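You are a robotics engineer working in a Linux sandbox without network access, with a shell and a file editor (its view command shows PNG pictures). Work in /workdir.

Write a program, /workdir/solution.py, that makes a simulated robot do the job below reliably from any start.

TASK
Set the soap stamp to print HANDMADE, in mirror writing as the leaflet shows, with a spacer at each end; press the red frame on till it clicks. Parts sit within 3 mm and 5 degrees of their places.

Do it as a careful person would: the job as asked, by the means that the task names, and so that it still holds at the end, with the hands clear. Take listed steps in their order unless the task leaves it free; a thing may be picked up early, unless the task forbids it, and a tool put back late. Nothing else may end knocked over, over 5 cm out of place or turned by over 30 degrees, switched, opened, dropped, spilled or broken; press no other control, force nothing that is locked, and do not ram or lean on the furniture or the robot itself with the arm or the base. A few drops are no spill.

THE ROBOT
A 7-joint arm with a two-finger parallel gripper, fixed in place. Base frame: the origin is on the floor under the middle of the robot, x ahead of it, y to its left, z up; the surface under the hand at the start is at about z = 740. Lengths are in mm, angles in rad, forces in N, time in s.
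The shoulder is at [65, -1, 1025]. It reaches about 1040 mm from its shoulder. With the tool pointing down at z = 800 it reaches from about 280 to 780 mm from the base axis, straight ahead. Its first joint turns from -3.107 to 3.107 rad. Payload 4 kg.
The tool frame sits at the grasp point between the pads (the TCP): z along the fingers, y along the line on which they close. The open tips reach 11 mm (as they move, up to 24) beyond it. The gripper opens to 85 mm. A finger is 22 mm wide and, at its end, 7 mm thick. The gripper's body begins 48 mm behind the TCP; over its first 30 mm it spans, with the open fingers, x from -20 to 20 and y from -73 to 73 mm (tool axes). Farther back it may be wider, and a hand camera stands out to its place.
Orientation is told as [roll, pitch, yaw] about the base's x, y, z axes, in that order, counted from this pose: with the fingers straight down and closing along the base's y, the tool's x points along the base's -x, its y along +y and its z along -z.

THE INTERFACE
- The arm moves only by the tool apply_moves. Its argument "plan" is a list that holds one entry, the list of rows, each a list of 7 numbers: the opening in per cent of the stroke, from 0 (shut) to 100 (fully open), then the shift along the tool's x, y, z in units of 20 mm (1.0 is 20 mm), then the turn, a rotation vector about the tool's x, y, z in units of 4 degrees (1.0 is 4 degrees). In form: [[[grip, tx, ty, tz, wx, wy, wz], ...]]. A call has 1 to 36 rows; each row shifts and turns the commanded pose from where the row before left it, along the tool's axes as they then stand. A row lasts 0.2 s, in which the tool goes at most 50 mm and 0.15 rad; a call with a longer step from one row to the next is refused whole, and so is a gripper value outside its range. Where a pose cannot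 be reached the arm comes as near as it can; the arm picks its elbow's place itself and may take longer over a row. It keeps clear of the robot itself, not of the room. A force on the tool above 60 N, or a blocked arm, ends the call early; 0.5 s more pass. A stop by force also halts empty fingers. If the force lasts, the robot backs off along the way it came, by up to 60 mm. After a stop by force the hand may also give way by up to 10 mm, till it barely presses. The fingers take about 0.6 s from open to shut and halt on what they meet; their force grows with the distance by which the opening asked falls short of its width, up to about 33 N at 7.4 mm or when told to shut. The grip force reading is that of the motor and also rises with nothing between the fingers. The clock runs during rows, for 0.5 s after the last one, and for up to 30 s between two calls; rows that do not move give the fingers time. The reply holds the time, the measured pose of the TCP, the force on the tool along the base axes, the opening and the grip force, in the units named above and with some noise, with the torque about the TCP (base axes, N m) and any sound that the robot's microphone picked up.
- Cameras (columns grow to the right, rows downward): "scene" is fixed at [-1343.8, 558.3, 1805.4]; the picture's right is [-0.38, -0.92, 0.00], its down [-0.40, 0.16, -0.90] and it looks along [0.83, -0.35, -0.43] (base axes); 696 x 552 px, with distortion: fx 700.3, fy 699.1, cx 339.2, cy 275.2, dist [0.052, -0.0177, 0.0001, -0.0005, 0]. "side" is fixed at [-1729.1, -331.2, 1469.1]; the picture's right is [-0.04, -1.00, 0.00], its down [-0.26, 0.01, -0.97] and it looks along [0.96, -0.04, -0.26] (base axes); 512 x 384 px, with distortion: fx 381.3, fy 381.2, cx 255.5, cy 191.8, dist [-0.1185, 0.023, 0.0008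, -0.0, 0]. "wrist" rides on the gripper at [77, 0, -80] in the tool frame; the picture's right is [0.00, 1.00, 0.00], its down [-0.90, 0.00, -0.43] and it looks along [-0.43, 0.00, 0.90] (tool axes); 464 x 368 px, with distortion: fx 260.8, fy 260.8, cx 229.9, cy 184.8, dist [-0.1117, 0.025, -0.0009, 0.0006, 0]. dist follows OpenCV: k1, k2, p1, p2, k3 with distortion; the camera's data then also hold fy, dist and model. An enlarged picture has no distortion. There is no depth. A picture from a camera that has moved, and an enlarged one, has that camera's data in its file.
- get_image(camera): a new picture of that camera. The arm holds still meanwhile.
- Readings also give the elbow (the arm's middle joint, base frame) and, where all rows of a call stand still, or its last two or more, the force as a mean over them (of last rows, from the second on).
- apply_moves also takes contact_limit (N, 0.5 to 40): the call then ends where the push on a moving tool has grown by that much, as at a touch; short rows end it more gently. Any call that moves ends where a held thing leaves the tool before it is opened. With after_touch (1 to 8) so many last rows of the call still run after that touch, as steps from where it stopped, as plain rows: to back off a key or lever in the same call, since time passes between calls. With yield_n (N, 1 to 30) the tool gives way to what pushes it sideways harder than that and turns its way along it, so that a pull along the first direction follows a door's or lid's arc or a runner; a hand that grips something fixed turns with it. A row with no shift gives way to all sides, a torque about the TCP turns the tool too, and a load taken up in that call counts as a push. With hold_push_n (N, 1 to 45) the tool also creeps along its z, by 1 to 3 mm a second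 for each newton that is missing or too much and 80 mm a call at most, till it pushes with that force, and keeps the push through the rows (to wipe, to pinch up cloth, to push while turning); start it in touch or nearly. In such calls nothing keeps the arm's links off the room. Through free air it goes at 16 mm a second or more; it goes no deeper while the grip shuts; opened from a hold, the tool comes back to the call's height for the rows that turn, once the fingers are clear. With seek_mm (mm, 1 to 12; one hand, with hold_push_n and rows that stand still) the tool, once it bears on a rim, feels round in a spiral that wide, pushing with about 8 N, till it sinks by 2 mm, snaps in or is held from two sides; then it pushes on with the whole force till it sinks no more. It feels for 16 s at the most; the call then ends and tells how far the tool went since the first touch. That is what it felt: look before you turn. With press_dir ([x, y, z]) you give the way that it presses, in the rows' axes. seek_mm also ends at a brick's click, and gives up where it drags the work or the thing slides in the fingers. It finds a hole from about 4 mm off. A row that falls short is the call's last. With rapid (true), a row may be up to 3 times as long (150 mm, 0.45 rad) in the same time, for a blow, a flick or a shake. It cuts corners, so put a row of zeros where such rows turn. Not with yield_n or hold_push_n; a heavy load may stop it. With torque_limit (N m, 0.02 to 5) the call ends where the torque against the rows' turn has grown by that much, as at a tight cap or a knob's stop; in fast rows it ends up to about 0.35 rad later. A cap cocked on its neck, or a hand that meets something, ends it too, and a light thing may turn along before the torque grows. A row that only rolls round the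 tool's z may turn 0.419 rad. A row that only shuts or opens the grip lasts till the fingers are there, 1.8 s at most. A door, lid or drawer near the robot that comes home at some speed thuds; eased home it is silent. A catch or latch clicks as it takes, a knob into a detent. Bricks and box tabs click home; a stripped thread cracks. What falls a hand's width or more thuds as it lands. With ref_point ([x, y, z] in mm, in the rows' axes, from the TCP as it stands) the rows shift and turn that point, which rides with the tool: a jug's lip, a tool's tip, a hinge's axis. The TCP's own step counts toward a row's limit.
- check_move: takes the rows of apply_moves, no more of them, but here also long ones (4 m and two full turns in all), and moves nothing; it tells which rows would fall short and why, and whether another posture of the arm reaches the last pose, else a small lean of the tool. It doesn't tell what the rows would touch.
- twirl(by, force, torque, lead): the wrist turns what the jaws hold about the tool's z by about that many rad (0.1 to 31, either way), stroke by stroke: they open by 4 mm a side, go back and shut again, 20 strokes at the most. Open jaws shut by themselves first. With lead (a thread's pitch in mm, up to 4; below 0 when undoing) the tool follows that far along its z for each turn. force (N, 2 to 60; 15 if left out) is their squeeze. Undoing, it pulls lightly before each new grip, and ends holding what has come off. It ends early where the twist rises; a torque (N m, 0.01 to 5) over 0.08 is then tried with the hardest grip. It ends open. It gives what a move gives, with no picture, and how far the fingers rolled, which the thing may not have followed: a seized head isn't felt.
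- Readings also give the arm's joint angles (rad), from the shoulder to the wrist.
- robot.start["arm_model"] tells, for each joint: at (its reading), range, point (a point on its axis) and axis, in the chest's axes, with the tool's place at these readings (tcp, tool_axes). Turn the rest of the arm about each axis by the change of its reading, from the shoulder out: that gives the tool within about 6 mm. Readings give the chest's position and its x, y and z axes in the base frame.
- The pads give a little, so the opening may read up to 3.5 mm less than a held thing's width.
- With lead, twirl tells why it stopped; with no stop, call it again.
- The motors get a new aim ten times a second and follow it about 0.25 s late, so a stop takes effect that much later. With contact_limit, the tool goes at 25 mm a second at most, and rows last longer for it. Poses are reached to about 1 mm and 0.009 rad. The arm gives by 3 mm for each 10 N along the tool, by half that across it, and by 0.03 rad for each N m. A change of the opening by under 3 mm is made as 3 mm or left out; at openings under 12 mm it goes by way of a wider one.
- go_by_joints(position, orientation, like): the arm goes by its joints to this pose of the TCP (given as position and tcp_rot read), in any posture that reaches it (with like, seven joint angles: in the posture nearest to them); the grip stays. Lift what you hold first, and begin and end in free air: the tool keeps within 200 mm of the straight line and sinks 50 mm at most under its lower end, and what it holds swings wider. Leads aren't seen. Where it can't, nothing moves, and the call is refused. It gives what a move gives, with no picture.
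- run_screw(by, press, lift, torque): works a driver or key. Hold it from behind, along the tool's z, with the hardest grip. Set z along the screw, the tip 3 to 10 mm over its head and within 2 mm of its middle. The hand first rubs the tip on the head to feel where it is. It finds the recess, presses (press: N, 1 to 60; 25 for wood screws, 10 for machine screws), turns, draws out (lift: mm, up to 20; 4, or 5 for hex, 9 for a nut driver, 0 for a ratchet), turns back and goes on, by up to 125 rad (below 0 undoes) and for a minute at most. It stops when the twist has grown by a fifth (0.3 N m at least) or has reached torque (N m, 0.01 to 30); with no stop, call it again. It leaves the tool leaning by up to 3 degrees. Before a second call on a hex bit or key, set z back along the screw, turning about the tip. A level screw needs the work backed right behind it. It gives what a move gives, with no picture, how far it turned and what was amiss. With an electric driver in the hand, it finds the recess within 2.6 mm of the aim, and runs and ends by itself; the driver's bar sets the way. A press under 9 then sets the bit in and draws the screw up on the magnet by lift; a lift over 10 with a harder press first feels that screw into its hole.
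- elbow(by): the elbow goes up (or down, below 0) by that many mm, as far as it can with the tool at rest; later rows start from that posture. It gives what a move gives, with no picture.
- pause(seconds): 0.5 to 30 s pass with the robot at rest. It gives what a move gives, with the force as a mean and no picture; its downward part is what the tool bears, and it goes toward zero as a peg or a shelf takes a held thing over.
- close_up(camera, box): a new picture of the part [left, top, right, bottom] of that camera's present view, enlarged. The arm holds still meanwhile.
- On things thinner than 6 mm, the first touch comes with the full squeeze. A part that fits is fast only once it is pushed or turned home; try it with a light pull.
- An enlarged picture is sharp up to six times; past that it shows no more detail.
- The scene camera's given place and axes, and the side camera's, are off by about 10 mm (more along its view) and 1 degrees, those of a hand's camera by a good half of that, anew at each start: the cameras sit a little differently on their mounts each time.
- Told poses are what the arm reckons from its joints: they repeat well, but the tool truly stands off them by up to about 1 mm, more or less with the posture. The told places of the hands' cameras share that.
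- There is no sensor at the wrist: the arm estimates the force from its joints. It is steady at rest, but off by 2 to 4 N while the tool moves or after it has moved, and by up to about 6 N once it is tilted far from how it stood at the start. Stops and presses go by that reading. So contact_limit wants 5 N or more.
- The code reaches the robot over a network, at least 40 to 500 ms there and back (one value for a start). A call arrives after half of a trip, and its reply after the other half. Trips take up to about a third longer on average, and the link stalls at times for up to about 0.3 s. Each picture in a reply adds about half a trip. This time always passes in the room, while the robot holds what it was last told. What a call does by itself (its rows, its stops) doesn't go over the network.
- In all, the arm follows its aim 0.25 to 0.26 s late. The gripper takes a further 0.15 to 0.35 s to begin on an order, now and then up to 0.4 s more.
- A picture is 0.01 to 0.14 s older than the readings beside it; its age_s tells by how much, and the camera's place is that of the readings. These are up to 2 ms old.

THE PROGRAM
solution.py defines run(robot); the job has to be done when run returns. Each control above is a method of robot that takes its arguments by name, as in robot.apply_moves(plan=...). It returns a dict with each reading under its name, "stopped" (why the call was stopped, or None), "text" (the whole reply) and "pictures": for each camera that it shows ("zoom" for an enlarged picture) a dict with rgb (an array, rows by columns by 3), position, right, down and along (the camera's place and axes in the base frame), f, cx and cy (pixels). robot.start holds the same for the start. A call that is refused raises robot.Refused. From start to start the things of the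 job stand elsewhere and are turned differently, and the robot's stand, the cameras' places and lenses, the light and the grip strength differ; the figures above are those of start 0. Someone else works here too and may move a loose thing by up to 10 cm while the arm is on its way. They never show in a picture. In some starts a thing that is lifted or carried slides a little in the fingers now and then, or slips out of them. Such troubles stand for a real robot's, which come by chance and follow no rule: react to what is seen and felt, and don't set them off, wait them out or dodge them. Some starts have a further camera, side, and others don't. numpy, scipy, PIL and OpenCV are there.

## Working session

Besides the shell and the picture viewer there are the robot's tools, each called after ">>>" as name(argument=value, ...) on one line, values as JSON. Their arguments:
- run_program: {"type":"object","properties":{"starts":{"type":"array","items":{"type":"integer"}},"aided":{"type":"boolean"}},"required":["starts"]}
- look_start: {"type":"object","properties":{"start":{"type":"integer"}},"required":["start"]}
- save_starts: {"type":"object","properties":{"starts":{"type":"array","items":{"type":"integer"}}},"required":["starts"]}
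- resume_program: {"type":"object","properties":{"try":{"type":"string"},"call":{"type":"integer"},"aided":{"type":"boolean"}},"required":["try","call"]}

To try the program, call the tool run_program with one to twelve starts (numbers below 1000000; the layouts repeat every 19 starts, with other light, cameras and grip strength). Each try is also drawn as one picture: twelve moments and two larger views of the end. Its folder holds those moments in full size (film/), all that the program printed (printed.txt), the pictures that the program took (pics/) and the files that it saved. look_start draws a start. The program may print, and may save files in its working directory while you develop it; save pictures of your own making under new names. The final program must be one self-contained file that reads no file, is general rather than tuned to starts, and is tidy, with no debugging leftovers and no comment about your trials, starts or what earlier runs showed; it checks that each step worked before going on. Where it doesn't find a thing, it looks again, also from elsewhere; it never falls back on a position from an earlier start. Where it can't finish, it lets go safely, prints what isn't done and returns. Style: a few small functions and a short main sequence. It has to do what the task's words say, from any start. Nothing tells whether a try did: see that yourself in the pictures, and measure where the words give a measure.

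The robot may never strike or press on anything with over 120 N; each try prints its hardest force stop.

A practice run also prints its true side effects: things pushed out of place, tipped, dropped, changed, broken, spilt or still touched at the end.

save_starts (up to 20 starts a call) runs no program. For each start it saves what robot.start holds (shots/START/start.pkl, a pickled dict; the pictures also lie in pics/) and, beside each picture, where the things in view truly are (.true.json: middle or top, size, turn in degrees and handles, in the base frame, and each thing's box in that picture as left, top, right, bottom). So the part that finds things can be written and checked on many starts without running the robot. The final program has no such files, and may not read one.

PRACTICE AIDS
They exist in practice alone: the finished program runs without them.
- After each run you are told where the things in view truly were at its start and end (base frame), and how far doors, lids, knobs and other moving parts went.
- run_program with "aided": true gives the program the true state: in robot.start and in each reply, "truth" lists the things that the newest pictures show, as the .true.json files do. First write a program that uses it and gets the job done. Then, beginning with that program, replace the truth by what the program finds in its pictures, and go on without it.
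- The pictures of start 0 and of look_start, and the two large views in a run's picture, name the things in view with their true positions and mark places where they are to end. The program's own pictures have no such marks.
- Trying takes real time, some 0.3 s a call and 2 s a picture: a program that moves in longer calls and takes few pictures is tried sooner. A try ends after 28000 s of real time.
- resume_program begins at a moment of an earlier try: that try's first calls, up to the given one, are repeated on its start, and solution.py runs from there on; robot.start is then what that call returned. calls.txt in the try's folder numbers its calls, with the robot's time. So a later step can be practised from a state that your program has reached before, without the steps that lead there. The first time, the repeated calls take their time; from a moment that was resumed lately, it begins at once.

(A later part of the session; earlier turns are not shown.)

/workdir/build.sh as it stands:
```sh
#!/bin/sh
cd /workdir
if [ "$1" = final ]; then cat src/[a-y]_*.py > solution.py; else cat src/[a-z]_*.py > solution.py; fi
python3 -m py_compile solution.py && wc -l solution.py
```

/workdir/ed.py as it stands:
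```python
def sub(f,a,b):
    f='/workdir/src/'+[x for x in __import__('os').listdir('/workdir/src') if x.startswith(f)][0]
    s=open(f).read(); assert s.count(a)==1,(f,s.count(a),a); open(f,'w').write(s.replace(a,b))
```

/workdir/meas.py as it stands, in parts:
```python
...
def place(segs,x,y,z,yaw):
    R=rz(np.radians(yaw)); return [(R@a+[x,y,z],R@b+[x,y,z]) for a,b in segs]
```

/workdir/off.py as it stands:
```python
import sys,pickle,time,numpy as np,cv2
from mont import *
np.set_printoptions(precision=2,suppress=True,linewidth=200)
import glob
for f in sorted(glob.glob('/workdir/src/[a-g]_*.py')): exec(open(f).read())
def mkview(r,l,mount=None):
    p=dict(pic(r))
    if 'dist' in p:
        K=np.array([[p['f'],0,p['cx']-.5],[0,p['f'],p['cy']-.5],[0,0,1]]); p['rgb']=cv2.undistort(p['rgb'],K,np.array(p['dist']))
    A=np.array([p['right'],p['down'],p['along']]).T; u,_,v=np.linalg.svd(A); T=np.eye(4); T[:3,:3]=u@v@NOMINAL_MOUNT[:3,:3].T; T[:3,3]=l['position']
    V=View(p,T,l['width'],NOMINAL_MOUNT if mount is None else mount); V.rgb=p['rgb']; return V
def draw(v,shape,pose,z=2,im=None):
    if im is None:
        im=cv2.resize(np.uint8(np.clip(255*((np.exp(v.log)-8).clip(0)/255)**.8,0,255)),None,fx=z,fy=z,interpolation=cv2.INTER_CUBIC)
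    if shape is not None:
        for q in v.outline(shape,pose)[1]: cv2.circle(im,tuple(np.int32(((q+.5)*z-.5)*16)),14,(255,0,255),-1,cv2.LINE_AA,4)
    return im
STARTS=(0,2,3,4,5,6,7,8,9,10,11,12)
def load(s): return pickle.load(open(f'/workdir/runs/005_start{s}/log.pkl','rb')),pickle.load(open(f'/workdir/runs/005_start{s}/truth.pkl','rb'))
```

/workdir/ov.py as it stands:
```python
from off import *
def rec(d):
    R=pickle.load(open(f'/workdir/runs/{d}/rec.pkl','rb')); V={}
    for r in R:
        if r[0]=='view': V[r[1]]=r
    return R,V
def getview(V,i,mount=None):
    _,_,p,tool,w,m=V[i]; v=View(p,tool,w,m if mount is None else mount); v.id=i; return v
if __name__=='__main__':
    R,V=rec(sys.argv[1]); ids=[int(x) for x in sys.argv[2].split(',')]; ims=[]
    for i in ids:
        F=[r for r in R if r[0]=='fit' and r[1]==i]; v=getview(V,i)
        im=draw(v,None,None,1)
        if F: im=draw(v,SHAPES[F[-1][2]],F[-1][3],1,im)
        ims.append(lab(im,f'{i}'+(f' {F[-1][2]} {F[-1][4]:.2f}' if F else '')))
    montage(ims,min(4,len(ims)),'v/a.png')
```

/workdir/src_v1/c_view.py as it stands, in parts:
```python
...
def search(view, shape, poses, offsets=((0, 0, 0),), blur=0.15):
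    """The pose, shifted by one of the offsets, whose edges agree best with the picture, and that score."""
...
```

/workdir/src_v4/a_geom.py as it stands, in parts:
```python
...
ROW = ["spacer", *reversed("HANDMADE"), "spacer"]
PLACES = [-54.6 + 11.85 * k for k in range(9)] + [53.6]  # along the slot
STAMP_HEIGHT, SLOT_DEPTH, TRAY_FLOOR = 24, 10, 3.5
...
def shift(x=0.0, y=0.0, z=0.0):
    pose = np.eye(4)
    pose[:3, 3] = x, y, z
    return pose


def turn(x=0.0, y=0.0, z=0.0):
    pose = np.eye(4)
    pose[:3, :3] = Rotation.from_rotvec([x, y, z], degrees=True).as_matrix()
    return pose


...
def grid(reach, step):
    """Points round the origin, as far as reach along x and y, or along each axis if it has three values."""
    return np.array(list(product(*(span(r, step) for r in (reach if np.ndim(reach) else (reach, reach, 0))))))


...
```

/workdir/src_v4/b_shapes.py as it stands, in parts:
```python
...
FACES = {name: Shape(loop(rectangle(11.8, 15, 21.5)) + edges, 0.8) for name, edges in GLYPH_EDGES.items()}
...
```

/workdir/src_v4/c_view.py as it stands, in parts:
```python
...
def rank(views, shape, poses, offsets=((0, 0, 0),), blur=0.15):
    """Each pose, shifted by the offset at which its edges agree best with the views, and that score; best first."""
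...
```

View /workdir/v/a.png

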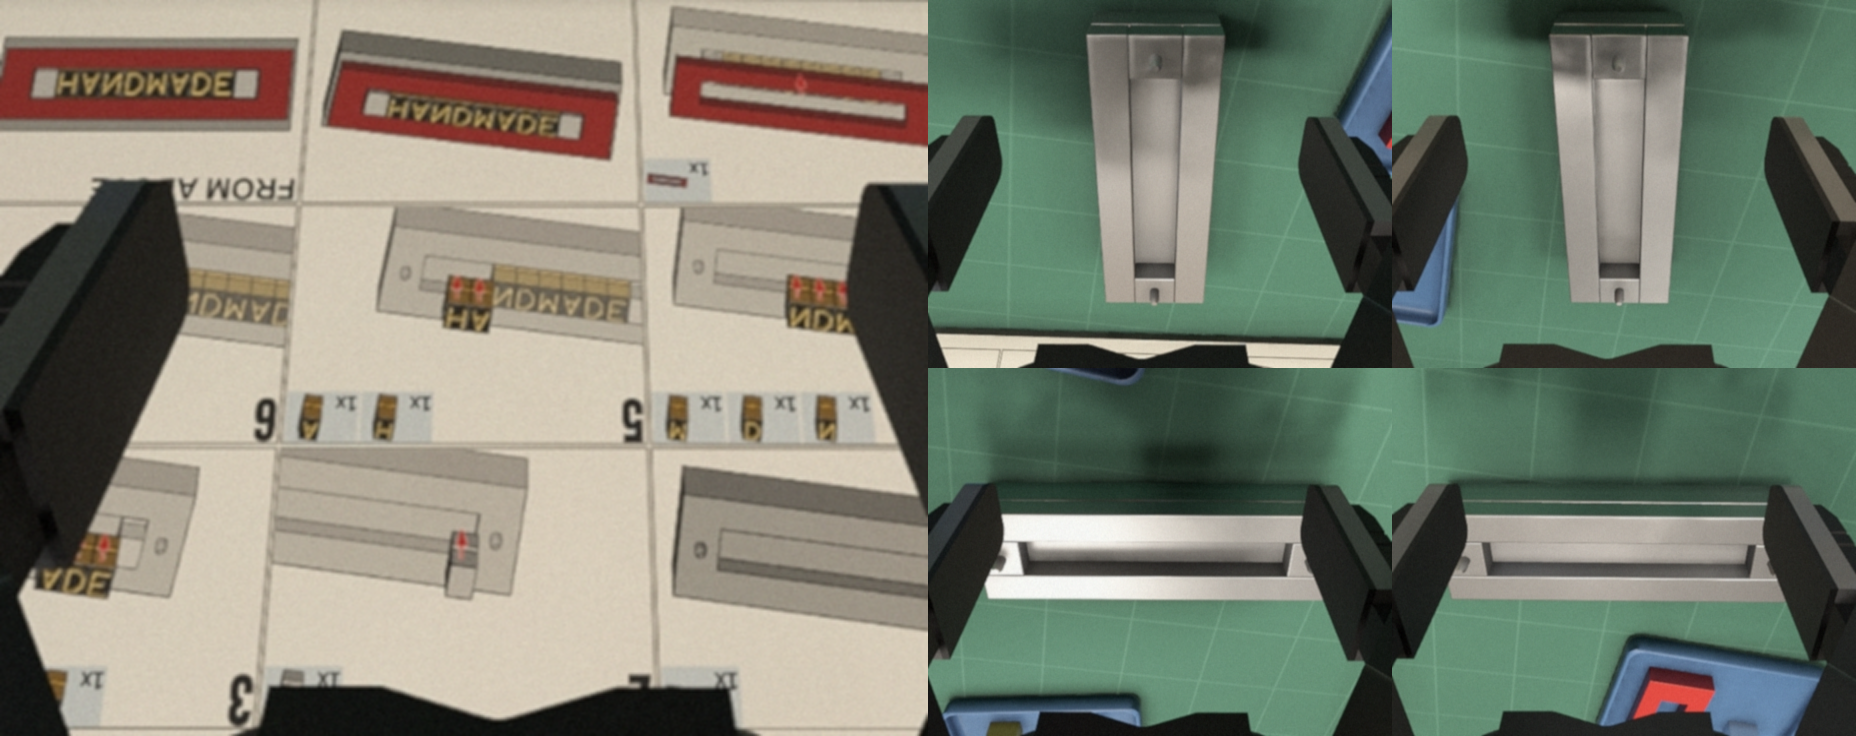

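```bash
cd /workdir; cat > q5.py <<'E'
import sys,glob,re,numpy as np
S={}
for d in sorted(glob.glob('runs/'+sys.argv[1])):
    try: L=[l for l in open(d+'/dbg.txt',errors='ignore') if ' SEAT ' in l]
    except FileNotFoundError: continue
    for l in L:
        m=re.search(r'\[(\d+)\] SEAT (\w+) \[([^\]]*)\] ([\d.-]+) (\w+)',l); S.setdefault(m[2],[]).append((float(m[4]),d[5:],int(m[1]),m[3]))
for n,v in S.items():
    v.sort(); a=np.array([x[0] for x in v]); print(n,len(a),'median %.2f p5 %.2f'%(np.median(a),np.percentile(a,5)),[(x[0],x[1],x[2]) for x in v[:5]])
E
python3 q5.py '0[23][7890]_*'; sed -n 45,144p src/c_view.py
```

```text
spacer 157 median 0.86 p5 0.73 [(0.66, '030_start101', 412), (0.68, '030_start101', 345), (0.69, '030_start96', 341), (0.71, '030_start101', 364), (0.71, '030_start104', 347)]
E 97 median 0.94 p5 0.91 [(0.91, '027_start28', 417), (0.91, '027_start40', 330), (0.91, '028_start53', 357), (0.91, '028_start54', 312), (0.91, '030_start96', 333)]
D 194 median 0.93 p5 0.91 [(0.9, '027_start40', 334), (0.9, '028_start52', 318), (0.9, '028_start53', 358), (0.9, '028_start54', 313), (0.9, '028_start55', 313)]
A 197 median 0.90 p5 0.87 [(0.85, '028_start52', 320), (0.85, '029_start90', 320), (0.86, '028_start54', 314), (0.87, '027_start40', 336), (0.87, '027_start41', 316)]
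M 99 median 0.91 p5 0.88 [(0.87, '028_start54', 315), (0.88, '027_start49', 338), (0.88, '028_start52', 317), (0.88, '028_start55', 315), (0.88, '028_start58', 362)]
N 101 median 0.92 p5 0.90 [(0.89, '027_start39', 360), (0.89, '028_start55', 317), (0.89, '028_start77', 344), (0.9, '027_start40', 335), (0.9, '027_start43', 333)]
H 100 median 0.90 p5 0.86 [(0.85, '028_start54', 319), (0.85, '030_start102', 317), (0.85, '030_start95', 321), (0.86, '027_start40', 337), (0.86, '029_start90', 321)]
        along = self.project(carry(pose, shape.points[keep] + 0.1 * shape.tangents[keep])) - pixels
        normals = along[:, ::-1] * (1, -1) / (np.linalg.norm(along, axis=1)[:, None] + 1e-9)
        return shape.points[keep], pixels, normals

    def plan(self, pose, reach, step):
        """Points on a grid in the pose's xy plane, the picture's colours there, and which of them it shows."""
        x, y = np.meshgrid(span(reach, step), span(reach, step))
        points = carry(pose, np.dstack([x, y, 0 * x]))
        return points, sample(self.log, self.project(points)), self.shows(points.reshape(-1, 3)).reshape(x.shape)

    def erase(self, solids):
        """Paints over the solids in a cold colour like the mat's; what is red stays."""
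        mask = np.zeros(self.log.shape[:2], np.uint8)
        for pose, boxes in solids:
            for limits in boxes:
                corners = self.project(carry(pose, fill([limits + [[-2], [2]]], 1000)))
                cv2.fillConvexPoly(mask, cv2.convexHull(np.int32(np.round(corners))), 1)
        self.log[(mask > 0) & (tint(self.log)[..., 0] < 0.45)] = 3, 4, 3

    def edge_field(self, colours, blur):
        """Edge strength, saturating at 1, as a vector at twice the angle of the edge's normal."""
        image = cv2.GaussianBlur(self.log, (0, 0), blur) @ colours.T
        down, right = np.gradient(image * blur, axis=(0, 1))
        energy = (right ** 2 + down ** 2).sum(2) + 0.02 ** 2
        return np.float32(np.dstack([(right ** 2 - down ** 2).sum(2) / energy, (2 * right * down).sum(2) / energy]))


def tint(colours):
    """Red and blue over green."""
    return colours[..., ::2] - colours[..., 1:2]


def sample(image, pixels, border=cv2.BORDER_REPLICATE):
    return np.atleast_3d(cv2.remap(image, np.float32(pixels), None, cv2.INTER_LINEAR, borderMode=border))


def rank(views, shape, poses, offsets=((0, 0, 0),), blur=0.15):
    """Each pose, shifted by the offset at which its edges agree best with the views, and that score; best first."""
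    fields = [view.edge_field(shape.colours, max(0.8, blur * view.scale(poses[0][:3, 3]))) for view in views]
    offsets, ranking = np.asarray(offsets), []
    for pose in poses:
        sums, count = np.zeros(len(offsets)), 0
        for view, field in zip(views, fields):
            points, _, normals = view.outline(shape, pose)
            if len(points):
                seen = sample(field, view.project(carry(pose, points) + offsets[:, None]), cv2.BORDER_CONSTANT)
                wanted = np.c_[normals[:, 0] ** 2 - normals[:, 1] ** 2, 2 * normals.prod(1)]
                sums += seen.reshape(len(offsets), -1) @ wanted.ravel()
            count += max(len(points), len(shape.points) / 4)
        ranking.append((shift(*offsets[sums.argmax()]) @ pose, sums.max() / count))
    return sorted(ranking, key=lambda entry: -entry[1])


def agreement(view, shape, pose, give=0):
    """How well the shape's edges are seen there, or up to give mm aside."""
    return rank([view], shape, [pose], grid(give, 0.3))[0][1]


def trace(view, shape, pose, reach):
    """Visible points of the shape, the strongest edge within reach of each, and the edges' normals per mm."""
    points, pixels, normals = view.outline(shape, pose)
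    if not len(points):
        return points, pixels, normals
    scale = view.scale(pose[:3, 3])
    steps = span(np.ceil(reach * scale + 1), 0.5)
    lines = pixels[:, None] + normals[:, None] * steps[:, None]
    sideways = normals[:, None, ::-1] * (1, -1)
    profiles = sum(sample(view.log, lines + k * sideways) for k in (-2, 0, 2)) @ shape.colours.T
    slope = np.linalg.norm(np.gradient(profiles, axis=1), axis=2)
    peak = np.clip(slope.argmax(1), 1, len(steps) - 2)
    before, top, after = (slope[np.arange(len(peak)), peak + k] for k in (-1, 0, 1))
    found = (top > before) & (top > after)
    offset = steps[peak] + 0.25 * (before - after) / np.minimum(before - 2 * top + after, -1e-9)
    return points[found], (pixels + normals * offset[:, None])[found], normals[found] / scale


def refine(views, shape, pose, slack, reaches=(0.6, 0.3), mount_slack=(0,) * 6, guesses=None):
    """Fits the pose to the edges in the views; slack says how freely each of its six values may change.

    With mount_slack the camera's mount is fitted too, beginning with a guess of the pose for each view.
    """
    slack, mount = np.r_[slack, mount_slack], views[0].mount
    values, guesses = np.zeros(12), guesses or [pose] * len(views)

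    def misfits(free):
        values[slack > 0] = free
        for view in views:
            view.mount = mount @ nudge(values[6:])
        fitted = pose @ nudge(values[:6])
        gaps = np.concatenate([((view.project(carry(fitted, points)) - pixels) * normals).sum(1)
                               for view, (points, pixels, normals) in zip(views, traces)])
        return np.r_[np.sign(gaps) * np.sqrt(np.log1p((3 * gaps / reach) ** 2)), free / slack[slack > 0]]

    for reach in reaches:
        traces = [trace(view, shape, guess, reach) for view, guess in zip(views, guesses)]
        misfits(least_squares(misfits, values[slack > 0], max_nfev=30).x)
        guesses = [pose @ nudge(values[:6])] * len(views)
    return guesses[0]
```

```bash
cd /workdir; grep -a "SEAT spacer" runs/030_start101/dbg.txt runs/030_start96/dbg.txt | cut -c1-100; python3 ov.py 030_start101 412,345,403,364
```

```text
runs/030_start101/dbg.txt:[61] SEAT spacer [ 0.3 -0.3  0. ] 0.86 True
runs/030_start101/dbg.txt:[336] SEAT spacer [ 0.3  0.3 -0. ] 0.87 True
runs/030_start101/dbg.txt:[345] SEAT spacer [ 0.3  0.9 -0. ] 0.68 True
runs/030_start101/dbg.txt:[355] SEAT spacer [0.6 0.3 0. ] 0.92 True
runs/030_start101/dbg.txt:[364] SEAT spacer [-0.3  0.3  0. ] 0.71 True
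runs/030_start101/dbg.txt:[403] SEAT spacer [ 0.3  0.6 -0. ] 0.90 True
runs/030_start101/dbg.txt:[412] SEAT spacer [-0.3  0.9 -0. ] 0.66 True
runs/030_start96/dbg.txt:[62] SEAT spacer [ 0.3  0.3 -2. ] 0.86 True
runs/030_start96/dbg.txt:[313] SEAT spacer [ 0.  -0.6  0. ] 0.82 True
runs/030_start96/dbg.txt:[322] SEAT spacer [-0.9 -0.6  0. ] 0.76 True
runs/030_start96/dbg.txt:[332] SEAT spacer [ 0.6  0.  -0. ] 0.87 True
runs/030_start96/dbg.txt:[341] SEAT spacer [-0.3  0.3  2. ] 0.69 True
```

View /workdir/v/a.png

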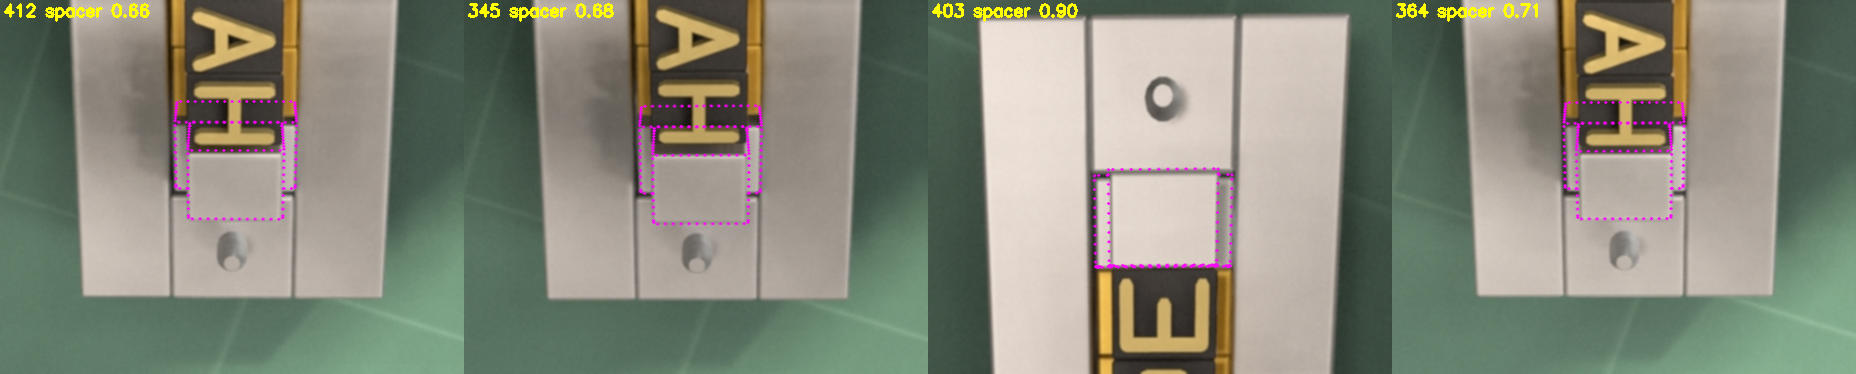

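```bash
cd /workdir; cat ov.py | head -30; cat > q6.py <<'E'
import sys,glob,numpy as np
from ov import *
from multiprocessing import Pool
def one(d):
    try: R,V=rec(d)
    except Exception as e: return None
    out=[]
    fits=[r for r in R if r[0]=='fit']
    stamp=None; first=True
    for i,r in enumerate(fits):
        if r[2]=='stamp': stamp=r[3]; sv=r[1]
        if r[2]=='H' and i and fits[i-1][2]=='stamp' and r[1]==sv+1:
            v=V[r[1]]; v.mount=r[5]
            pl=stamp@shift(PLACES[9],0,-SLOT_DEPTH)
            p,sc=rank([v],FACES['spacer'],[pl@turn(z=t) for t in (-2,0,2)],grid((2.7,.9,0),.3)@pl[:3,:3].T)[0]
            out.append(round(float(sc),2))
    return d,out
ds=[d[5:] for d in sorted(glob.glob('runs/0[23][7890]_*')) if int(d[5:8])>=27]
with Pool(4) as P: print([(d[-3:].strip('t'),o) for d,o in filter(None,P.map(one,ds))])
E
python3 q6.py
```

```text
from off import *
def rec(d):
    R=pickle.load(open(f'/workdir/runs/{d}/rec.pkl','rb')); V={}
    for r in R:
        if r[0]=='view': V[r[1]]=r
    return R,V
def getview(V,i,mount=None):
    _,_,p,tool,w,m=V[i]; v=View(p,tool,w,m if mount is None else mount); v.id=i; return v
if __name__=='__main__':
    R,V=rec(sys.argv[1]); ids=[int(x) for x in sys.argv[2].split(',')]; ims=[]
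    for i in ids:
        F=[r for r in R if r[0]=='fit' and r[1]==i]; v=getview(V,i)
        im=draw(v,None,None,1)
        if F: im=draw(v,SHAPES[F[-1][2]],F[-1][3],1,im)
        ims.append(lab(im,f'{i}'+(f' {F[-1][2]} {F[-1][4]:.2f}' if F else '')))
    montage(ims,min(4,len(ims)),'v/a.png')multiprocessing.pool.RemoteTraceback: 
"""
Traceback (most recent call last):
  File "/workdir/q6.py", line 13, in one
    v=V[r[1]]; v.mount=r[5]
               ^^^^^^^
AttributeError: 'tuple' object has no attribute 'mount' and no __dict__ for setting new attributes. Did you mean: 'count'?
"""

The above exception was the direct cause of the following exception:

Traceback (most recent call last):
  File "/workdir/q6.py", line 19, in <module>
    with Pool(4) as P: print([(d[-3:].strip('t'),o) for d,o in filter(None,P.map(one,ds))])
                                                                           ~~~~~^^^^^^^^
AttributeError: 'tuple' object has no attribute 'mount' and no __dict__ for setting new attributes
```

```bash
cd /workdir; sed -i 's/v=V\[r\[1\]\]; v.mount=r\[5\]/v=getview(V,r[1],r[5])/' q6.py; python3 q6.py
```

```text
[('28', [0.21]), ('39', [0.21]), ('40', [0.21]), ('41', [0.31]), ('42', [0.25]), ('43', [0.26]), ('44', []), ('45', [0.28, 0.27]), ('49', [0.27]), ('50', [0.23]), ('57', [0.27, 0.26]), ('65', [0.21]), ('30', [0.27]), ('44', [0.25]), ('51', [0.26, 0.22]), ('52', [0.26]), ('53', [0.25]), ('54', [0.18]), ('55', [0.26]), ('58', [0.18]), ('60', [0.27]), ('69', [0.21]), ('77', [0.18]), ('81', [0.28]), ('89', [0.24]), ('90', [0.23]), ('91', [0.21]), ('92', [0.22]), ('100', [0.22]), ('101', [0.27]), ('102', [0.28]), ('103', [0.26]), ('104', [0.26]), ('93', [0.23]), ('94', [0.22]), ('95', [0.27]), ('96', [0.18]), ('97', [0.24]), ('98', [0.2]), ('99', [0.28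])]
```

```bash
cd /workdir; python3 - <<'E'
from ed import sub
sub('f','''    return rank([view], face, poses, grid((2.7, 0.9, 0), 0.3) @ place[:3, :3].T)[0][1] > 0.62
''','''    least = 0.48 if ROW[index] == "spacer" else 0.62  # a grey spacer hardly stands out against the steel
    return rank([view], face, poses, grid((2.7, 0.9, 0), 0.3) @ place[:3, :3].T)[0][1] > least
''')
E
cat soak.sh; cat soak.py
```

```text
#!/bin/sh
# soak.sh P PF SEED N KINDS
cd /workdir; ./build.sh
sed "s/%P%/$1/; s/%PF%/$2/; s/%SEED%/$3/; s/%N%/$4/; s/%ONLY%/${ONLY:-None}/; s/%STOP%/${STOP:-99}/; s/%KINDS%/${5:-['lift','carry','carry','end','end','over','over','down']}/" soak.py >> solution.py
python3 -m py_compile solution.py


# ================= PRACTICE DROPS =================
_SOAK = dict(p=%P%, pf=%PF%, seed=%SEED%, left=%N%, plan=None, calls=0)
_pick0 = pick
def pick(hand, bench, name, pose):
    if "rng" not in _SOAK: _SOAK["rng"] = np.random.default_rng(int(abs(bench.stamp[0, 3]) // 5) * 1000 + _SOAK["seed"])
    g = _SOAK["rng"]; _SOAK["plan"] = None
    if name == "frame": want = g.random() < _SOAK["pf"]; _SOAK["pf"] *= 0.7
    else: want = g.random() < _SOAK["p"] and _SOAK["left"] > 0 and (%ONLY% in (None, name))
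    if want: _SOAK.update(plan=g.choice(%KINDS%), calls=0, name=name)
    _pick0(hand, bench, name, pose)
def _apply(self, plan, **o):
    hand, g, kind = _S.get("hand"), _SOAK.get("rng"), _SOAK["plan"]
    if hand is None or hand.held is None or kind is None: return self._r.apply_moves(plan=plan, **o)
    _SOAK["calls"] += 1; rows = plan[0]; n = _SOAK["calls"]; k = None
    import inspect; stack = [f.function for f in inspect.stack(0)]
    if kind == "lift" and n == 2: k = int(g.integers(len(rows) // 2, len(rows)))
    if kind == "carry" and n == 3: k = int(g.integers(0, len(rows)))
    if kind == "end" and n == 3: k = max(0, len(rows) - int(g.integers(1, 4)))
    if kind == "over" and "lower_onto" in stack and "travel" in stack: k = int(g.integers(0, len(rows)))
    if kind == "down" and "lower_onto" in stack and "land" in stack: k = int(g.integers(0, len(rows)))
    if k is None: return self._r.apply_moves(plan=plan, **o)
    _SOAK["plan"] = None; _SOAK["left"] -= 1; w = (hand.reading["width"] + 4) / 0.85
    rows = [[r[0] if i < k - 1 else w, *r[1:]] for i, r in enumerate(rows[:k + 2])]
    self._r.apply_moves(plan=[rows + [[w, 0, 0, 0, 0, 0, 0]]])
    r = dict(self._r.apply_moves(plan=[[[0, 0, 0, 0, 0, 0, 0]] * 2])); r["stopped"] = "the held thing left the tool"; r["width"] = 0.0; _N[0] += 1
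    note("NOTE DROP", _SOAK["name"], kind, r["position"])
    return r
_Spy.apply_moves = _apply

class _Enough(BaseException): pass
_review0, _tidy0 = review, tidy_up
def review(hand, bench):
    _review0(hand, bench)
    if bench.count >= %STOP%: note("NOTE enough"); raise Stuck("practice stop")
def tidy_up(hand, bench):
    _SOAK["n"] = _SOAK.get("n", 0) + 1
    if _SOAK["n"] > %N% + 6: note("NOTE too many"); raise Stuck("practice cap")
    _tidy0(hand, bench)
```

```bash
cd /workdir; ./soak.sh 0.25 0.5 7 2
```

```text
1279 solution.py
```

>>> run_program(starts=[105,106,107,108,109,110,111,112])

```text
start 105: the program ran to its end; ended at 1101 s after 589 calls; force stops 0; side effects: none; picture: runs/033_start105/film.png
truly, at the start (base frame, mm): steel stamp block middle [443.0, 397.0, 755.0], turned -123.0 degrees; letter e block middle [618.0, 207.0, 756.0], turned -50.0 degrees; letter d block middle [577.0, 172.0, 756.0], turned -50.0 degrees; letter a block middle [631.0, 108.0, 756.0], turned -50.0 degrees; letter m block middle [564.0, 271.0, 756.0], turned -50.0 degrees; letter d block middle [672.0, 142.0, 756.0], turned -50.0 degrees; letter n block middle [523.0, 236.0, 756.0], turned -50.0 degrees; letter a block middle [645.0, 175.0, 756.0], turned -50.0 degrees; letter h block middle [604.0, 140.0, 756.0], turned -50.0 degrees; blank spacer middle [261.0, 515.0, 755.0], turned -47.0 degrees; blank spacer middle [302.0, 471.0, 755.0], turned -47.0 degrees; red keeper frame middle [321.0, 531.0, 749.0], turned -47.0 degrees; frame tray middle [303.0, 514.0, 745.0], turned -47.0 degrees; letter t block middle [550.0, 204.0, 756.0], turned -50.0 degrees; letter l block middle [591.0, 239.0, 756.0], turned -50.0 degrees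; type tray middle [597.0, 189.0, 745.0], turned -50.0 degrees
truly, at the end (base frame, mm): steel stamp block middle [443.0, 397.0, 755.0], turned -123.0 degrees; letter e block middle [465.0, 432.0, 766.0], turned -123.0 degrees; letter d block middle [459.0, 422.0, 766.0], turned -123.0 degrees; letter a block middle [427.0, 372.0, 766.0], turned -123.0 degrees; letter m block middle [446.0, 402.0, 766.0], turned -123.0 degrees; letter d block middle [440.0, 392.0, 766.0], turned -123.0 degrees; letter n block middle [433.0, 383.0, 766.0], turned -123.0 degrees; letter a block middle [453.0, 412.0, 766.0], turned -123.0 degrees; letter h block middle [420.0, 363.0, 766.0], turned 57.0 degrees; blank spacer middle [414.0, 352.0, 765.0], turned -123.0 degrees; blank spacer middle [472.0, 442.0, 765.0], turned -123.0 degrees; red keeper frame middle [443.0, 397.0, 769.0], turned -123.0 degrees; frame tray middle [303.0, 514.0, 745.0], turned -47.0 degrees; letter l block middle [591.0, 239.0, 756.0], turned -50.0 degrees; letter t block middle [550.0, 204.0, 756.0], turned -50.0 degrees; leaflet middle [616.0, 604.0, 873.0], turned -43.0 degrees
Trying again: a part slipped out of the fingers
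Trying again: a part slipped out of the fingers
Trying again: a part slipped out of the fingers
Trying again: a part slipped out of the fingers

start 106: the program ran to its end; ended at 1415 s after 667 calls; force stops 0; side effects: none; picture: runs/033_start106/film.png
truly, at the start (base frame, mm): steel stamp block middle [530.0, 426.0, 755.0], turned -35.0 degrees; letter e block middle [698.0, 281.0, 756.0], turned -44.0 degrees; letter d block middle [660.0, 242.0, 756.0], turned -44.0 degrees; letter a block middle [721.0, 184.0, 756.0], turned -44.0 degrees; letter m block middle [637.0, 340.0, 756.0], turned -44.0 degrees; letter d block middle [758.0, 223.0, 756.0], turned -44.0 degrees; letter n block middle [600.0, 301.0, 756.0], turned -44.0 degrees; letter a block middle [728.0, 252.0, 756.0], turned -44.0 degrees; letter h block middle [690.0, 213.0, 756.0], turned -44.0 degrees; blank spacer middle [304.0, 551.0, 755.0], turned -8.0 degrees; blank spacer middle [363.0, 542.0, 755.0], turned -8.0 degrees; red keeper frame middle [341.0, 601.0, 749.0], turned -8.0 degrees; letter t block middle [630.0, 272.0, 756.0], turned -44.0 degrees; type tray middle [679.0, 262.0, 745.0], turned -44.0 degrees; letter l block middle [667.0, 310.0, 756.0], turned -44.0 degrees
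truly, at the end (base frame, mm): steel stamp block middle [530.0, 426.0, 755.0], turned -35.0 degrees; letter e block middle [497.0, 448.0, 766.0], turned -34.0 degrees; letter d block middle [506.0, 441.0, 766.0], turned -34.0 degrees; letter a block middle [556.0, 408.0, 766.0], turned -34.0 degrees; letter m block middle [526.0, 428.0, 766.0], turned -34.0 degrees; letter d block middle [536.0, 421.0, 766.0], turned -34.0 degrees; letter n block middle [546.0, 415.0, 766.0], turned -34.0 degrees; letter a block middle [517.0, 435.0, 766.0], turned -34.0 degrees; letter h block middle [565.0, 402.0, 766.0], turned -34.0 degrees; blank spacer middle [575.0, 395.0, 765.0], turned -35.0 degrees; blank spacer middle [487.0, 455.0, 765.0], turned 146.0 degrees; red keeper frame middle [530.0, 426.0, 769.0], turned -35.0 degrees; letter l block middle [667.0, 310.0, 756.0], turned -44.0 degrees; letter t block middle [630.0, 272.0, 756.0], turned -44.0 degrees; type tray middle [679.0, 262.0, 745.0], turned -44.0 degrees; frame tray middle [338.0, 576.0, 745.0], turned -8.0 degrees
Trying again: a part slipped out of the fingers
Trying again: a part slipped out of the fingers
Trying again: a part slipped out of the fingers
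Trying again: a part slipped out of the fingers

start 107: the program ran to its end; ended at 648 s after 449 calls; force stops 0; side effects: none; picture: runs/033_start107/film.png
truly, at the start (base frame, mm): steel stamp block middle [459.0, 481.0, 755.0], turned -173.0 degrees; letter e block middle [653.0, 315.0, 756.0], turned -50.0 degrees; letter d block middle [612.0, 280.0, 756.0], turned -50.0 degrees; letter a block middle [666.0, 216.0, 756.0], turned -50.0 degrees; letter m block middle [599.0, 379.0, 756.0], turned -50.0 degrees; letter d block middle [708.0, 251.0, 756.0], turned -50.0 degrees; letter n block middle [558.0, 344.0, 756.0], turned -50.0 degrees; letter a block middle [680.0, 283.0, 756.0], turned -50.0 degrees; letter h block middle [639.0, 248.0, 756.0], turned -50.0 degrees; blank spacer middle [279.0, 629.0, 755.0], turned -16.0 degrees; blank spacer middle [337.0, 612.0, 755.0], turned -16.0 degrees; red keeper frame middle [323.0, 673.0, 749.0], turned -16.0 degrees; frame tray middle [316.0, 649.0, 745.0], turned -16.0 degrees
truly, at the end (base frame, mm): steel stamp block middle [459.0, 481.0, 755.0], turned -173.0 degrees; letter e block middle [418.0, 476.0, 766.0], turned 7.0 degrees; letter d block middle [430.0, 477.0, 766.0], turned 7.0 degrees; letter a block middle [489.0, 484.0, 766.0], turned 7.0 degrees; letter m block middle [453.0, 480.0, 766.0], turned 7.0 degrees; letter d block middle [465.0, 481.0, 766.0], turned 7.0 degrees; letter n block middle [477.0, 483.0, 766.0], turned 7.0 degrees; letter a block middle [442.0, 479.0, 766.0], turned 7.0 degrees; letter h block middle [500.0, 485.0, 766.0], turned 7.0 degrees; blank spacer middle [513.0, 487.0, 765.0], turned 7.0 degrees; blank spacer middle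 [406.0, 474.0, 765.0], turned 7.0 degrees; red keeper frame middle [459.0, 481.0, 769.0], turned 7.0 degrees; letter t block middle [585.0, 312.0, 756.0], turned -50.0 degrees; letter l block middle [626.0, 347.0, 756.0], turned -50.0 degrees; frame tray middle [316.0, 649.0, 745.0], turned -16.0 degrees; type tray middle [633.0, 298.0, 745.0], turned -50.0 degrees
Trying again: a part slipped out of the fingers

start 108: the program ran to its end; ended at 857 s after 476 calls; force stops 0; side effects: none; picture: runs/033_start108/film.png
truly, at the start (base frame, mm): steel stamp block middle [517.0, 452.0, 755.0], turned 95.0 degrees; letter e block middle [695.0, 278.0, 756.0], turned -52.0 degrees; letter d block middle [652.0, 245.0, 756.0], turned -52.0 degrees; letter a block middle [703.0, 179.0, 756.0], turned -52.0 degrees; letter m block middle [643.0, 345.0, 756.0], turned -52.0 degrees; letter d block middle [746.0, 212.0, 756.0], turned -52.0 degrees; letter n block middle [601.0, 312.0, 756.0], turned -52.0 degrees; letter a block middle [720.0, 245.0, 756.0], turned -52.0 degrees; letter h block middle [678.0, 212.0, 756.0], turned -52.0 degrees; blank spacer middle [324.0, 583.0, 755.0], turned -44.0 degrees; blank spacer middle [368.0, 541.0, 755.0], turned -44.0 degrees; red keeper frame middle [384.0, 602.0, 749.0], turned -44.0 degrees; letter t block middle [626.0, 278.0, 756.0], turned -52.0 degrees; type tray middle [673.0, 262.0, 745.0], turned -52.0 degrees; letter l block middle [669.0, 311.0, 756.0], turned -52.0 degrees
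truly, at the end (base frame, mm): steel stamp block middle [517.0, 453.0, 755.0], turned 95.0 degrees; letter e block middle [514.0, 494.0, 766.0], turned -86.0 degrees; letter d block middle [515.0, 482.0, 766.0], turned -86.0 degrees; letter a block middle [520.0, 423.0, 766.0], turned -86.0 degrees; letter m block middle [517.0, 459.0, 766.0], turned -86.0 degrees; letter d block middle [518.0, 447.0, 766.0], turned -86.0 degrees; letter n block middle [519.0, 435.0, 766.0], turned -86.0 degrees; letter a block middle [516.0, 471.0, 766.0], turned -86.0 degrees; letter h block middle [521.0, 412.0, 766.0], turned -86.0 degrees; blank spacer middle [522.0, 399.0, 765.0], turned -85.0 degrees; blank spacer middle [513.0, 506.0, 765.0], turned -86.0 degrees; red keeper frame middle [517.0, 453.0, 769.0], turned -85.0 degrees; letter t block middle [626.0, 278.0, 756.0], turned -52.0 degrees; frame tray middle [367.0, 584.0, 745.0], turned -44.0 degrees; letter l block middle [669.0, 311.0, 756.0], turned -52.0 degrees; type tray middle [673.0, 262.0, 745.0], turned -52.0 degrees
Trying again: a part slipped out of the fingers
Trying again: a part slipped out of the fingers

start 109: the program ran to its end; ended at 897 s after 546 calls; force stops 0; side effects: none; picture: runs/033_start109/film.png
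truly, at the start (base frame, mm): steel stamp block middle [417.0, 472.0, 755.0], turned -134.0 degrees; letter e block middle [564.0, 283.0, 756.0], turned -45.0 degrees; letter d block middle [526.0, 244.0, 756.0], turned -45.0 degrees; letter a block middle [585.0, 185.0, 756.0], turned -45.0 degrees; letter m block middle [505.0, 342.0, 756.0], turned -45.0 degrees; letter d block middle [623.0, 223.0, 756.0], turned -45.0 degrees; letter n block middle [466.0, 304.0, 756.0], turned -45.0 degrees; letter a block middle [594.0, 253.0, 756.0], turned -45.0 degrees; letter h block middle [555.0, 215.0, 756.0], turned -45.0 degrees; blank spacer middle [188.0, 652.0, 755.0], turned -59.0 degrees; blank spacer middle [219.0, 601.0, 755.0], turned -59.0 degrees; red keeper frame middle [251.0, 655.0, 749.0], turned -59.0 degrees; frame tray middle [229.0, 642.0, 745.0], turned -59.0 degrees; letter t block middle [496.0, 274.0, 756.0], turned -45.0 degrees
truly, at the end (base frame, mm): steel stamp block middle [418.0, 472.0, 755.0], turned -134.0 degrees; letter e block middle [447.0, 503.0, 766.0], turned -134.0 degrees; letter d block middle [439.0, 494.0, 766.0], turned -134.0 degrees; letter a block middle [398.0, 452.0, 766.0], turned -134.0 degrees; letter m block middle [423.0, 477.0, 766.0], turned -134.0 degrees; letter d block middle [414.0, 469.0, 766.0], turned -134.0 degrees; letter n block middle [406.0, 460.0, 766.0], turned -134.0 degrees; letter a block middle [431.0, 485.0, 766.0], turned -134.0 degrees; letter h block middle [390.0, 443.0, 766.0], turned -134.0 degrees; blank spacer middle [381.0, 434.0, 765.0], turned -135.0 degrees; blank spacer middle [456.0, 511.0, 765.0], turned -134.0 degrees; red keeper frame middle [418.0, 472.0, 769.0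], turned 46.0 degrees; letter l block middle [534.0, 312.0, 756.0], turned -45.0 degrees; letter t block middle [496.0, 274.0, 756.0], turned -45.0 degrees; leaflet middle [631.0, 637.0, 873.0], turned -30.0 degrees; type tray middle [545.0, 263.0, 745.0], turned -45.0 degrees
Trying again: a part slipped out of the fingers
Trying again: a part slipped out of the fingers
Trying again: something is in the fingers' way
Trying again: the fingers missed a part

start 110: the program ran to its end; ended at 776 s after 445 calls; force stops 0; side effects: none; picture: runs/033_start110/film.png
truly, at the start (base frame, mm): steel stamp block middle [498.0, 414.0, 755.0], turned -53.0 degrees; letter e block middle [660.0, 253.0, 756.0], turned -45.0 degrees; letter d block middle [622.0, 215.0, 756.0], turned -45.0 degrees; letter a block middle [682.0, 156.0, 756.0], turned -45.0 degrees; letter m block middle [601.0, 313.0, 756.0], turned -45.0 degrees; letter d block middle [720.0, 194.0, 756.0], turned -45.0 degrees; letter n block middle [563.0, 274.0, 756.0], turned -45.0 degrees; letter a block middle [690.0, 223.0, 756.0], turned -45.0 degrees; letter h block middle [652.0, 185.0, 756.0], turned -45.0 degrees; blank spacer middle [256.0, 545.0, 755.0], turned -49.0 degrees; blank spacer middle [295.0, 500.0, 755.0], turned -49.0 degrees; red keeper frame middle [317.0, 558.0, 749.0], turned -49.0 degrees; letter t block middle [593.0, 245.0, 756.0], turned -45.0 degrees; letter l block middle [631.0, 283.0, 756.0], turned -45.0 degrees; type tray middle [641.0, 234.0, 745.0], turned -45.0 degrees
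truly, at the end (base frame, mm): steel stamp block middle [498.0, 414.0, 755.0], turned -53.0 degrees; letter e block middle [474.0, 447.0, 766.0], turned -53.0 degrees; letter d block middle [480.0, 437.0, 766.0], turned -53.0 degrees; letter a block middle [516.0, 390.0, 766.0], turned -53.0 degrees; letter m block middle [495.0, 418.0, 766.0], turned -53.0 degrees; letter d block middle [502.0, 409.0, 766.0], turned -53.0 degrees; letter n block middle [509.0, 400.0, 766.0], turned -53.0 degrees; letter a block middle [488.0, 428.0, 766.0], turned -53.0 degrees; letter h block middle [523.0, 380.0, 766.0], turned -53.0 degrees; blank spacer middle [531.0, 370.0, 765.0], turned -53.0 degrees; blank spacer middle [466.0, 456.0, 765.0], turned -53.0 degrees; red keeper frame middle [498.0, 414.0, 769.0], turned -53.0 degrees; letter l block middle [631.0, 283.0, 756.0], turned -45.0 degrees; letter t block middle [593.0, 245.0, 756.0], turned -45.0 degrees; type tray middle [641.0, 234.0, 745.0], turned -45.0 degrees; frame tray middle [298.0, 542.0, 745.0], turned -49.0 degrees
Trying again: a part slipped out of the fingers

start 111: the program ran to its end; ended at 917 s after 557 calls; force stops 0; side effects: none; picture: runs/033_start111/film.png
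truly, at the start (base frame, mm): steel stamp block middle [394.0, 432.0, 755.0], turned -60.0 degrees; letter e block middle [554.0, 288.0, 756.0], turned -45.0 degrees; letter d block middle [516.0, 250.0, 756.0], turned -45.0 degrees; letter a block middle [576.0, 191.0, 756.0], turned -45.0 degrees; letter m block middle [495.0, 348.0, 756.0], turned -45.0 degrees; letter d block middle [614.0, 229.0, 756.0], turned -45.0 degrees; letter n block middle [457.0, 310.0, 756.0], turned -45.0 degrees; letter a block middle [584.0, 259.0, 756.0], turned -45.0 degrees; letter h block middle [546.0, 221.0, 756.0], turned -45.0 degrees; blank spacer middle [206.0, 606.0, 755.0], turned -23.0 degrees; blank spacer middle [261.0, 582.0, 755.0], turned -23.0 degrees; red keeper frame middle [255.0, 645.0, 749.0], turned -23.0 degrees; letter t block middle [486.0, 280.0, 756.0], turned -45.0 degrees; letter l block middle [525.0, 318.0, 756.0], turned -45.0 degrees; frame tray middle [245.0, 622.0, 745.0], turned -23.0 degrees; type tray middle [535.0, 269.0, 745.0], turned -45.0 degrees
truly, at the end (base frame, mm): steel stamp block middle [394.0, 432.0, 755.0], turned -60.0 degrees; letter e block middle [373.0, 468.0, 766.0], turned -59.0 degrees; letter d block middle [379.0, 458.0, 766.0], turned -59.0 degrees; letter a block middle [409.0, 407.0, 766.0], turned -59.0 degrees; letter m block middle [391.0, 437.0, 766.0], turned -59.0 degrees; letter d block middle [397.0, 427.0, 766.0], turned -59.0 degrees; letter n block middle [403.0, 417.0, 766.0], turned -59.0 degrees; letter a block middle [385.0, 448.0, 766.0], turned -59.0 degrees; letter h block middle [415.0, 396.0, 766.0], turned -59.0 degrees; blank spacer middle [422.0, 385.0, 765.0], turned -60.0 degrees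; blank spacer middle [367.0, 478.0, 765.0], turned -59.0 degrees; red keeper frame middle [394.0, 432.0, 769.0], turned -60.0 degrees; letter l block middle [525.0, 318.0, 756.0], turned -45.0 degrees; letter t block middle [486.0, 280.0, 756.0], turned -45.0 degrees; type tray middle [535.0, 269.0, 745.0], turned -45.0 degrees; frame tray middle [245.0, 622.0, 745.0], turned -23.0 degrees
Trying again: a part slipped out of the fingers
Trying again: a part slipped out of the fingers
Trying again: a part slipped out of the fingers

start 112: the program ran to its end; ended at 1749 s after 878 calls; force stops 0; side effects: none; picture: runs/033_start112/film.png
truly, at the start (base frame, mm): steel stamp block middle [546.0, 324.0, 755.0], turned -38.0 degrees; letter e block middle [732.0, 174.0, 756.0], turned -53.0 degrees; letter d block middle [689.0, 141.0, 756.0], turned -53.0 degrees; letter a block middle [740.0, 75.0, 756.0], turned -53.0 degrees; letter m block middle [681.0, 241.0, 756.0], turned -53.0 degrees; letter d block middle [783.0, 107.0, 756.0], turned -53.0 degrees; letter n block middle [638.0, 208.0, 756.0], turned -53.0 degrees; letter a block middle [758.0, 141.0, 756.0], turned -53.0 degrees; letter h block middle [715.0, 108.0, 756.0], turned -53.0 degrees; blank spacer middle [332.0, 538.0, 755.0], turned -53.0 degrees; blank spacer middle [368.0, 490.0, 755.0], turned -53.0 degrees; red keeper frame middle [394.0, 547.0, 749.0], turned -53.0 degrees; frame tray middle [374.0, 532.0, 745.0], turned -53.0 degrees; washcloth middle [218.0, 666.0, 761.0], its own corners [[291.0, 659.0, 743.0], [186.0, 640.0, 743.0], [88.0, 698.0, 749.0], [304.0, 758.0, 745.0]], 40% lying open
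truly, at the end (base frame, mm): steel stamp block middle [546.0, 325.0, 755.0], turned -38.0 degrees; letter e block middle [513.0, 350.0, 766.0], turned -38.0 degrees; letter d block middle [523.0, 343.0, 766.0], turned -38.0 degrees; letter a block middle [569.0, 307.0, 766.0], turned -38.0 degrees; letter m block middle [541.0, 328.0, 766.0], turned -38.0 degrees; letter d block middle [550.0, 321.0, 766.0], turned -38.0 degrees; letter n block middle [560.0, 314.0, 766.0], turned -38.0 degrees; letter a block middle [532.0, 335.0, 766.0], turned -38.0 degrees; letter h block middle [578.0, 299.0, 766.0], turned -38.0 degrees; blank spacer middle [588.0, 292.0, 765.0], turned -38.0 degrees; blank spacer middle [504.0, 357.0, 765.0], turned -38.0 degrees; red keeper frame middle [546.0, 325.0, 769.0], turned -38.0 degrees; letter t block middle [664.0, 175.0, 756.0], turned -53.0 degrees; letter l block middle [706.0, 208.0, 756.0], turned -53.0 degrees; type tray middle [711.0, 158.0, 745.0], turned -53.0 degrees; frame tray middle [374.0, 532.0, 745.0], turned -53.0 degrees
Trying again: a part slipped out of the fingers
Trying again: a part slipped out of the fingers
Trying again: a part slipped out of the fingers
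Trying again: the D does not go into the slot
Trying again: something is in the way of a part
Trying again: the fingers missed a part
Trying again: a part slipped out of the fingers
```

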